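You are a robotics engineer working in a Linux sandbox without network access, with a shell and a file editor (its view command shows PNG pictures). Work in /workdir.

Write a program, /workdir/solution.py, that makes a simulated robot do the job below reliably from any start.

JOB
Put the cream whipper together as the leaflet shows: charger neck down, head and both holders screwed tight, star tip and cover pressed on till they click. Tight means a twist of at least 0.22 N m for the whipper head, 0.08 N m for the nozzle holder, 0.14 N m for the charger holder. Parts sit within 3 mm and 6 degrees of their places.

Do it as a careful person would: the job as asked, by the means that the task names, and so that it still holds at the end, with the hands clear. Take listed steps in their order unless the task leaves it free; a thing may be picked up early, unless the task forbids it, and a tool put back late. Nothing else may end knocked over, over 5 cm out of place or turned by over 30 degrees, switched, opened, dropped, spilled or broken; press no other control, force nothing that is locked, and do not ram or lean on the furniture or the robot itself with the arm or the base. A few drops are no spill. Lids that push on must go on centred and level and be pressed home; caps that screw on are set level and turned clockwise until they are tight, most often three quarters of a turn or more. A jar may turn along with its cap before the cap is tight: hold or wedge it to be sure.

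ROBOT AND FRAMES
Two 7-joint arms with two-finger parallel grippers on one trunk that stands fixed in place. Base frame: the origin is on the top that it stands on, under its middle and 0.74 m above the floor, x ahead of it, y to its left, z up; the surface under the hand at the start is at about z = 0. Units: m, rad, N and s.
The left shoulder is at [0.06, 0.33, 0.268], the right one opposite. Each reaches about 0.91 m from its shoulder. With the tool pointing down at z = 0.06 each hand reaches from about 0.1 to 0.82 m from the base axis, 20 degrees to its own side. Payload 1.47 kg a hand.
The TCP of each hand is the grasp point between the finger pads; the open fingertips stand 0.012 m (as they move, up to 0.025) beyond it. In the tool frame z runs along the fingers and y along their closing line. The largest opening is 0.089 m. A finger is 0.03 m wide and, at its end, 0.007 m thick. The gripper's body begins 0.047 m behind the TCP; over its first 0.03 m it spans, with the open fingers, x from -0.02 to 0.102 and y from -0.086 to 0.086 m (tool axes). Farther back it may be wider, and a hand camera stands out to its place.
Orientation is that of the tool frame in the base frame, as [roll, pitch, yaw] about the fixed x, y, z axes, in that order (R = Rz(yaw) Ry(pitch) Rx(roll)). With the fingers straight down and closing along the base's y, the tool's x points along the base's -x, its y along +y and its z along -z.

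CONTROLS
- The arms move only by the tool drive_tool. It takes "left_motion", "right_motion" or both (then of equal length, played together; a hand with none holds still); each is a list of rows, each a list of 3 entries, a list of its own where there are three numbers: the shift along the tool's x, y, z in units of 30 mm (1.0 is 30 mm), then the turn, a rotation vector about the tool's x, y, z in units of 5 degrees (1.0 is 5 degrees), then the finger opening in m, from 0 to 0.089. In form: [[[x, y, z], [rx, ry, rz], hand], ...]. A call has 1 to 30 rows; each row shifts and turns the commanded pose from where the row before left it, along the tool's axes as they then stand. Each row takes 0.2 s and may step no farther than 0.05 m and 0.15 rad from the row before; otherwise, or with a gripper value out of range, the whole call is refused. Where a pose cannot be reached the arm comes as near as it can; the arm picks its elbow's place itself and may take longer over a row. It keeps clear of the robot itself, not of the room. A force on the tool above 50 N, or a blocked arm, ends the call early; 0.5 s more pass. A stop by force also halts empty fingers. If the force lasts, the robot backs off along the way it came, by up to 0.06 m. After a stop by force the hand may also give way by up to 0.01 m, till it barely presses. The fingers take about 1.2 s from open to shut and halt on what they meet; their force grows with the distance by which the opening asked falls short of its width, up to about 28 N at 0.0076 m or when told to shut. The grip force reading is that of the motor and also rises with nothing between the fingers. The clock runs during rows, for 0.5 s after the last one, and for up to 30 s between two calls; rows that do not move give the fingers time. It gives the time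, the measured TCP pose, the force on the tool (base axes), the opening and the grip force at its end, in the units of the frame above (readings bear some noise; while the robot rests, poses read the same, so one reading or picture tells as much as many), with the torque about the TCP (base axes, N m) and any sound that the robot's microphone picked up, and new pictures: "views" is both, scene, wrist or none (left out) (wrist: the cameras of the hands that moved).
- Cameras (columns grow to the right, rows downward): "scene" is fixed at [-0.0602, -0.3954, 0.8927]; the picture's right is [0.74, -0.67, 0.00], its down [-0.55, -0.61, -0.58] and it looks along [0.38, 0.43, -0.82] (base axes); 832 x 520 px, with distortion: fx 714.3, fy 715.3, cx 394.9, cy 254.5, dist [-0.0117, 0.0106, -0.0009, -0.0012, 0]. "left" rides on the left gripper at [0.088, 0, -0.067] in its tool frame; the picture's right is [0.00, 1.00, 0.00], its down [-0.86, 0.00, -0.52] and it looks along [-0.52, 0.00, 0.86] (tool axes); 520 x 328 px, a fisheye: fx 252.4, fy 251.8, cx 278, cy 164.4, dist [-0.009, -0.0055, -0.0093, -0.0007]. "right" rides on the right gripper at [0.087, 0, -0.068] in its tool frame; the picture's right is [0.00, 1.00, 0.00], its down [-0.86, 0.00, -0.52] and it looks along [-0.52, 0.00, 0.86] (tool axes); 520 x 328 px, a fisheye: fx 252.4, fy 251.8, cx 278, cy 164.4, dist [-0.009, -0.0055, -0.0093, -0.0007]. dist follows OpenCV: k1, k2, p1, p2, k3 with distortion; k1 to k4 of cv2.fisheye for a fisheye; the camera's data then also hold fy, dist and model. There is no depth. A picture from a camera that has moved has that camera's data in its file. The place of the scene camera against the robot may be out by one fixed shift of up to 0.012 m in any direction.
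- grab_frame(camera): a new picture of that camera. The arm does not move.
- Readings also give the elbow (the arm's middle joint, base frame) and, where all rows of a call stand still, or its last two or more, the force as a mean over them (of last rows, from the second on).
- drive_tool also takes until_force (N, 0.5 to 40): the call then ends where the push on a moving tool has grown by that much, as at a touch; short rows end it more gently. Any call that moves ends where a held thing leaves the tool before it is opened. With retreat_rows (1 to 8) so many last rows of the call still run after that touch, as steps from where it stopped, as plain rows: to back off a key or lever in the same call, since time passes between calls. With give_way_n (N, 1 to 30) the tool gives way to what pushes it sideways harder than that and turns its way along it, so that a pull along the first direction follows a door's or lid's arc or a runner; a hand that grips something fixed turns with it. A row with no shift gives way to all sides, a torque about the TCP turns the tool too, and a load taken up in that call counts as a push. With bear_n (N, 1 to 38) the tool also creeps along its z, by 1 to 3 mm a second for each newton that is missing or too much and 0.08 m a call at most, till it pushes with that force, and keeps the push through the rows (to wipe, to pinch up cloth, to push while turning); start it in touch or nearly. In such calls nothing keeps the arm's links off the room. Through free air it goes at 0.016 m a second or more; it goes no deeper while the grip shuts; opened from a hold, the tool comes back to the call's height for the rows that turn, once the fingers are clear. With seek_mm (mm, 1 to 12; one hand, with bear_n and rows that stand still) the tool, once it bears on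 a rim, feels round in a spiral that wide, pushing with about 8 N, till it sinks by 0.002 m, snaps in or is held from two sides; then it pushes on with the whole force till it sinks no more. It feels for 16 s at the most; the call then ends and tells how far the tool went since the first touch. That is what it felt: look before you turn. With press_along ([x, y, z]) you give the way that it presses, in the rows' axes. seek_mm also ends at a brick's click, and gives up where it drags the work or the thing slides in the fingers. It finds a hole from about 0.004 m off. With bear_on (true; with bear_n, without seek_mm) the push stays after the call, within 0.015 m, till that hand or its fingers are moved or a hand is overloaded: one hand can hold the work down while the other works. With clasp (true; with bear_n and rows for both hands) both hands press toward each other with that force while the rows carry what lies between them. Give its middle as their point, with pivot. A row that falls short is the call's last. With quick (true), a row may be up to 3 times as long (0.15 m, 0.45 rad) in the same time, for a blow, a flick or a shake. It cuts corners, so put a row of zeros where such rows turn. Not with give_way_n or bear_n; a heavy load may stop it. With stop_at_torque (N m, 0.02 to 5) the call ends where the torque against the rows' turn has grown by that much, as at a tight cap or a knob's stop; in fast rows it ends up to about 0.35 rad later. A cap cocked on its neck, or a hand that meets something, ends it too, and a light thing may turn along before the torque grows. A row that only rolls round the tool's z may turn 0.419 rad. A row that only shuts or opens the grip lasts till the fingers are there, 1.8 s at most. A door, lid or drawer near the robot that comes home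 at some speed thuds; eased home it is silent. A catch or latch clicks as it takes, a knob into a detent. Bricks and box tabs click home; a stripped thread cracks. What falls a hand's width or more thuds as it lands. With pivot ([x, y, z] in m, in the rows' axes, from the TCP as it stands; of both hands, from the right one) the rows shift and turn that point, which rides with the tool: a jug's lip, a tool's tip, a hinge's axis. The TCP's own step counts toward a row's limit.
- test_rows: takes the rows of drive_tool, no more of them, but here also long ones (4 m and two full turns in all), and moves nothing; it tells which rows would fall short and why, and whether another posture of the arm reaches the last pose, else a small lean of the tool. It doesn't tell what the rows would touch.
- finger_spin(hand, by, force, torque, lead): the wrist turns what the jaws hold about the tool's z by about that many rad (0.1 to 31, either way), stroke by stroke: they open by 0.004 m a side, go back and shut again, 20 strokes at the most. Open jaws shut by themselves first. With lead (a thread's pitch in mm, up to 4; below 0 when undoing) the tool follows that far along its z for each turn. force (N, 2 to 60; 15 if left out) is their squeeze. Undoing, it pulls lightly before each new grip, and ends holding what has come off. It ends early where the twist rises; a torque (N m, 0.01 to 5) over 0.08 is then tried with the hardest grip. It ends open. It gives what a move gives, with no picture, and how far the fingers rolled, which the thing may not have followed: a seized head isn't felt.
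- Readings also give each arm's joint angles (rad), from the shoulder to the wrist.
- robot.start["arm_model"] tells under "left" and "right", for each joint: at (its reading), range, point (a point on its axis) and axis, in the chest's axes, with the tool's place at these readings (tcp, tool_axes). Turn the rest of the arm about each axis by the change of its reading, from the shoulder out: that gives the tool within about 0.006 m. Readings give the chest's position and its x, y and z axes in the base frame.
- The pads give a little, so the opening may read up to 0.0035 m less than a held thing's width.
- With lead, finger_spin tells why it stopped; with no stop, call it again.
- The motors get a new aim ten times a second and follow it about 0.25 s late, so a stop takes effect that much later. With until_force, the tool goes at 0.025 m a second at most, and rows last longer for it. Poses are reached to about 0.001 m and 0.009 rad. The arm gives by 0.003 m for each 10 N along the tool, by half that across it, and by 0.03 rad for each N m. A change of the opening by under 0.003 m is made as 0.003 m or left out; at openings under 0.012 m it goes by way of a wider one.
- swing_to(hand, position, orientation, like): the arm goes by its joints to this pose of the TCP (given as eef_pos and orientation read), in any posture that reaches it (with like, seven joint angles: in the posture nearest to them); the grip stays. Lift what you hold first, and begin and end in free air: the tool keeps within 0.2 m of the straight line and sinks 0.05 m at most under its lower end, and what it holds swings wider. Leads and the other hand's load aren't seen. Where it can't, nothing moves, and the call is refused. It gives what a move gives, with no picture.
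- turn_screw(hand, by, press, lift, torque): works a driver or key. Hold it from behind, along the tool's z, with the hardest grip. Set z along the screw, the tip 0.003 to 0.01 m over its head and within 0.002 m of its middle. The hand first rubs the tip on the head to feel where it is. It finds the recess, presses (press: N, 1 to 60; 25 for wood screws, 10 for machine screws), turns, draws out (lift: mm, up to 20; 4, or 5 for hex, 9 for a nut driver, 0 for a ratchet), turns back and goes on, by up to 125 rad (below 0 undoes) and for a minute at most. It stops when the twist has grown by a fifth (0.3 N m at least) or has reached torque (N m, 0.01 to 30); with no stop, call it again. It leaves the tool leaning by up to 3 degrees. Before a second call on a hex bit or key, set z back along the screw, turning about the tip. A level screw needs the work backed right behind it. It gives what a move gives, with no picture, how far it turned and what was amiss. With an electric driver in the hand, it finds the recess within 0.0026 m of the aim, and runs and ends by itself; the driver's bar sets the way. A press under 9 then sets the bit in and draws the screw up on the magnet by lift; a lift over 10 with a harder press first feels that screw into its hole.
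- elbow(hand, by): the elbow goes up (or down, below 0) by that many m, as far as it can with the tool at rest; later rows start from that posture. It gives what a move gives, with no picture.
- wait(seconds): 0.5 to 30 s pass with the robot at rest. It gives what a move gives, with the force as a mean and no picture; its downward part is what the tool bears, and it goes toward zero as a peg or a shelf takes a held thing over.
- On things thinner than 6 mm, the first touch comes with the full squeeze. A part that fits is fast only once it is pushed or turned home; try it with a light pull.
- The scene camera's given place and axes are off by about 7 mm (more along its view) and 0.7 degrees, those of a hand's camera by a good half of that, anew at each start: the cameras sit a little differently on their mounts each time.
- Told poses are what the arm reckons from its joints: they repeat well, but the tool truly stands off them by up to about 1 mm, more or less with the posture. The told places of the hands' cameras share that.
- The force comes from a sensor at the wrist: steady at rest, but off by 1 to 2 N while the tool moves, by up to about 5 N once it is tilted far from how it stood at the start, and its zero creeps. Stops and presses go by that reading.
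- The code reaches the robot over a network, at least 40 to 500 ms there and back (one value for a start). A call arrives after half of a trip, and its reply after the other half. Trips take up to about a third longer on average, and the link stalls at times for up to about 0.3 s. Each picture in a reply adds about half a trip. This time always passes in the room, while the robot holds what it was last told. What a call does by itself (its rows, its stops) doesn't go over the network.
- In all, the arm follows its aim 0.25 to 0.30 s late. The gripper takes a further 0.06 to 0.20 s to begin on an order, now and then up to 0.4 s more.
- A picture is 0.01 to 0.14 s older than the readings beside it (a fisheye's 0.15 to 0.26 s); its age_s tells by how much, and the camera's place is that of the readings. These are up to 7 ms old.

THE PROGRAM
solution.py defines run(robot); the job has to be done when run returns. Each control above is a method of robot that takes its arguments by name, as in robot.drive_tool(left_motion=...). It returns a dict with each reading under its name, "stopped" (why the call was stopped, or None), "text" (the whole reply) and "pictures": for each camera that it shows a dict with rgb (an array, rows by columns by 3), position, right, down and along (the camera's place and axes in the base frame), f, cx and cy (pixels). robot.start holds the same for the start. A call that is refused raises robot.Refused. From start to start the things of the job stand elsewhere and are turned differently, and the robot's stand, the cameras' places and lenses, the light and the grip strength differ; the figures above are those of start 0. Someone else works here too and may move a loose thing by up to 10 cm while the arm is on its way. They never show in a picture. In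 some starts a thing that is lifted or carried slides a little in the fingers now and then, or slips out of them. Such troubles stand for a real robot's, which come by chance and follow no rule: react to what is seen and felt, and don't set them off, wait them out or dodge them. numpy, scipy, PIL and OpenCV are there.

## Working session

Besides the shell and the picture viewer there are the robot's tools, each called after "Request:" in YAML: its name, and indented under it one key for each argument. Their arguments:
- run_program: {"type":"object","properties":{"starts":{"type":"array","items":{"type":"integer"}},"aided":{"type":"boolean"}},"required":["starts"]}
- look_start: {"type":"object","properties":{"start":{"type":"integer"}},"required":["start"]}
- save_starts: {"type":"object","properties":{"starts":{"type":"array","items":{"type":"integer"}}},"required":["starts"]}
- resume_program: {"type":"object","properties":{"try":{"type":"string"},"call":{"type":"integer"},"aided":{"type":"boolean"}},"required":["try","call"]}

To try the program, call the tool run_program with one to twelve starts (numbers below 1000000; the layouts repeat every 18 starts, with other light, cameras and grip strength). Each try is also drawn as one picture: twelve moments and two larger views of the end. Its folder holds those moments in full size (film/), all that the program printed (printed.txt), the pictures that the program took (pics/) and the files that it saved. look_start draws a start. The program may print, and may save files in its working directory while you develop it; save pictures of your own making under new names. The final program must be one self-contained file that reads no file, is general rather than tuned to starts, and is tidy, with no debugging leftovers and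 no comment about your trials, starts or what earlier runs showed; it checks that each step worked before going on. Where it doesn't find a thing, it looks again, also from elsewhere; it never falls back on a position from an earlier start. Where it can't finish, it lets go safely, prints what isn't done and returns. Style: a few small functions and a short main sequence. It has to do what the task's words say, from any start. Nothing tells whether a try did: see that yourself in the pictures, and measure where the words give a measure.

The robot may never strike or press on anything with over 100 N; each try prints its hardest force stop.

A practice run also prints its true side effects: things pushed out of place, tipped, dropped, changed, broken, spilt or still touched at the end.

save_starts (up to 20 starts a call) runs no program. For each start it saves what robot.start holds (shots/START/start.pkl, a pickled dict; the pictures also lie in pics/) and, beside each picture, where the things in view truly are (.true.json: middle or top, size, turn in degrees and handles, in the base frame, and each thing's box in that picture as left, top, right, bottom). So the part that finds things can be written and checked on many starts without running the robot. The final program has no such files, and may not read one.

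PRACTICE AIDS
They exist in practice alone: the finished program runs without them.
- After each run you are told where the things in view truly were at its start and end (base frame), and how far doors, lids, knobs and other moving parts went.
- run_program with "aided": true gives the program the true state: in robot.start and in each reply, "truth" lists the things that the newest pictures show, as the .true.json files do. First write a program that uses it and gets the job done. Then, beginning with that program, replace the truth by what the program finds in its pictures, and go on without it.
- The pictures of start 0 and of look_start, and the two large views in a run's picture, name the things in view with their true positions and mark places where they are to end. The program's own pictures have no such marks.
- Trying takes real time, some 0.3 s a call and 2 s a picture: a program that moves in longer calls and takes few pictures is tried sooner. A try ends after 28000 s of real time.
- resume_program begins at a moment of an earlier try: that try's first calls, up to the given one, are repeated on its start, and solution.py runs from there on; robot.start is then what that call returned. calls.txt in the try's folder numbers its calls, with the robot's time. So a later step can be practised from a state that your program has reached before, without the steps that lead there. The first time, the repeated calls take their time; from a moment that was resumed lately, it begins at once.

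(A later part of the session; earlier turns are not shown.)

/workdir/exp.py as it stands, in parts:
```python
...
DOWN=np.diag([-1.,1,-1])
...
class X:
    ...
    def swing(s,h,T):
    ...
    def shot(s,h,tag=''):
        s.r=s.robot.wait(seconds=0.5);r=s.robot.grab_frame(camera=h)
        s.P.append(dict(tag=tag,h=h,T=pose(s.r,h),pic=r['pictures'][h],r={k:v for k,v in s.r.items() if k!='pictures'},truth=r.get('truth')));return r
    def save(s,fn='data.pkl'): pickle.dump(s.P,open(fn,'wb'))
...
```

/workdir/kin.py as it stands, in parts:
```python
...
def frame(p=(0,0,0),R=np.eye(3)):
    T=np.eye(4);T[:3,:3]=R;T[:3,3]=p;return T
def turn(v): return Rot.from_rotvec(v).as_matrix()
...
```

View /workdir/v/a.png

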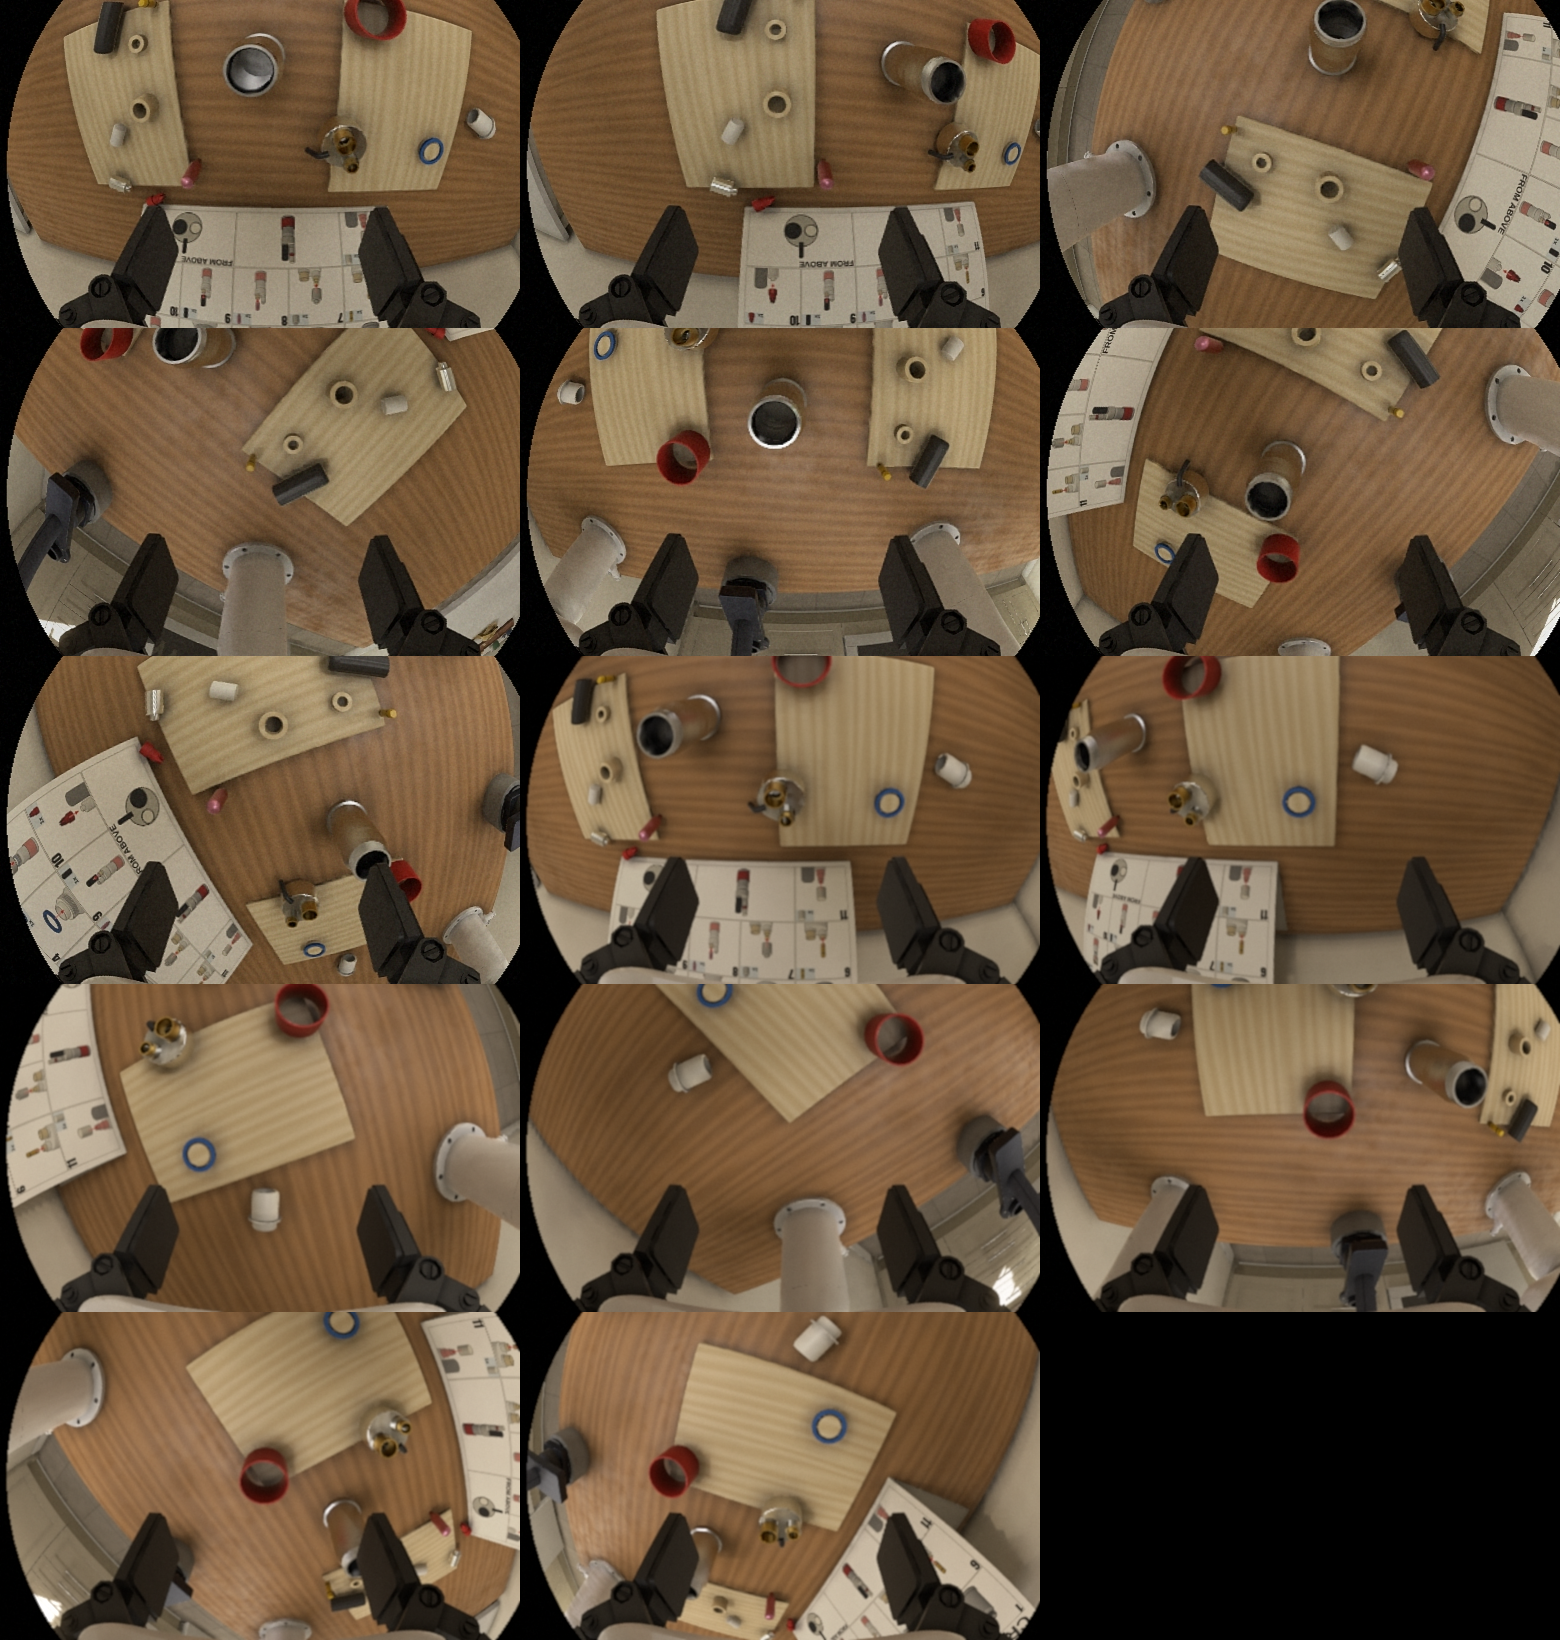

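```bash
cd /workdir; cat > solution.py <<'E'
import sys; sys.path.insert(0,'/workdir')
from exp import *
def run(robot):
    x=X(robot)
    park={'left':frame([0.22,0.52,0.35],turn([0,0,1.57])@DOWN),'right':frame([0.22,-0.52,0.35],turn([0,0,-1.57])@DOWN)}
    x.swing('left',park['left'])
    for h,sg in(('right',-1),('left',1)):
        for px,py,pz,az,tilt in((0.36,0.06,0.26,0,0),(0.36,0.24,0.26,10,-20),(0.34,0.2,0.24,80,0),(0.36,0.36,0.26,100,-25),(0.33,0.26,0.26,160,0),(0.36,0.06,0.26,190,-15),(0.24,0.14,0.26,270,10),(0.34,0.32,0.26,290,0)):
            R=turn([0,0,np.radians(sg*az)])@turn([0,-np.radians(tilt),0])@DOWN
            if x.swing(h,frame([px,sg*py,pz],R)): x.shot(h,'survey')
        x.swing(h,park[h])
    x.P[0]['start']={k:v for k,v in robot.start.items() if k!='pictures'}
    x.save()
E
```

```text
(no output)
```

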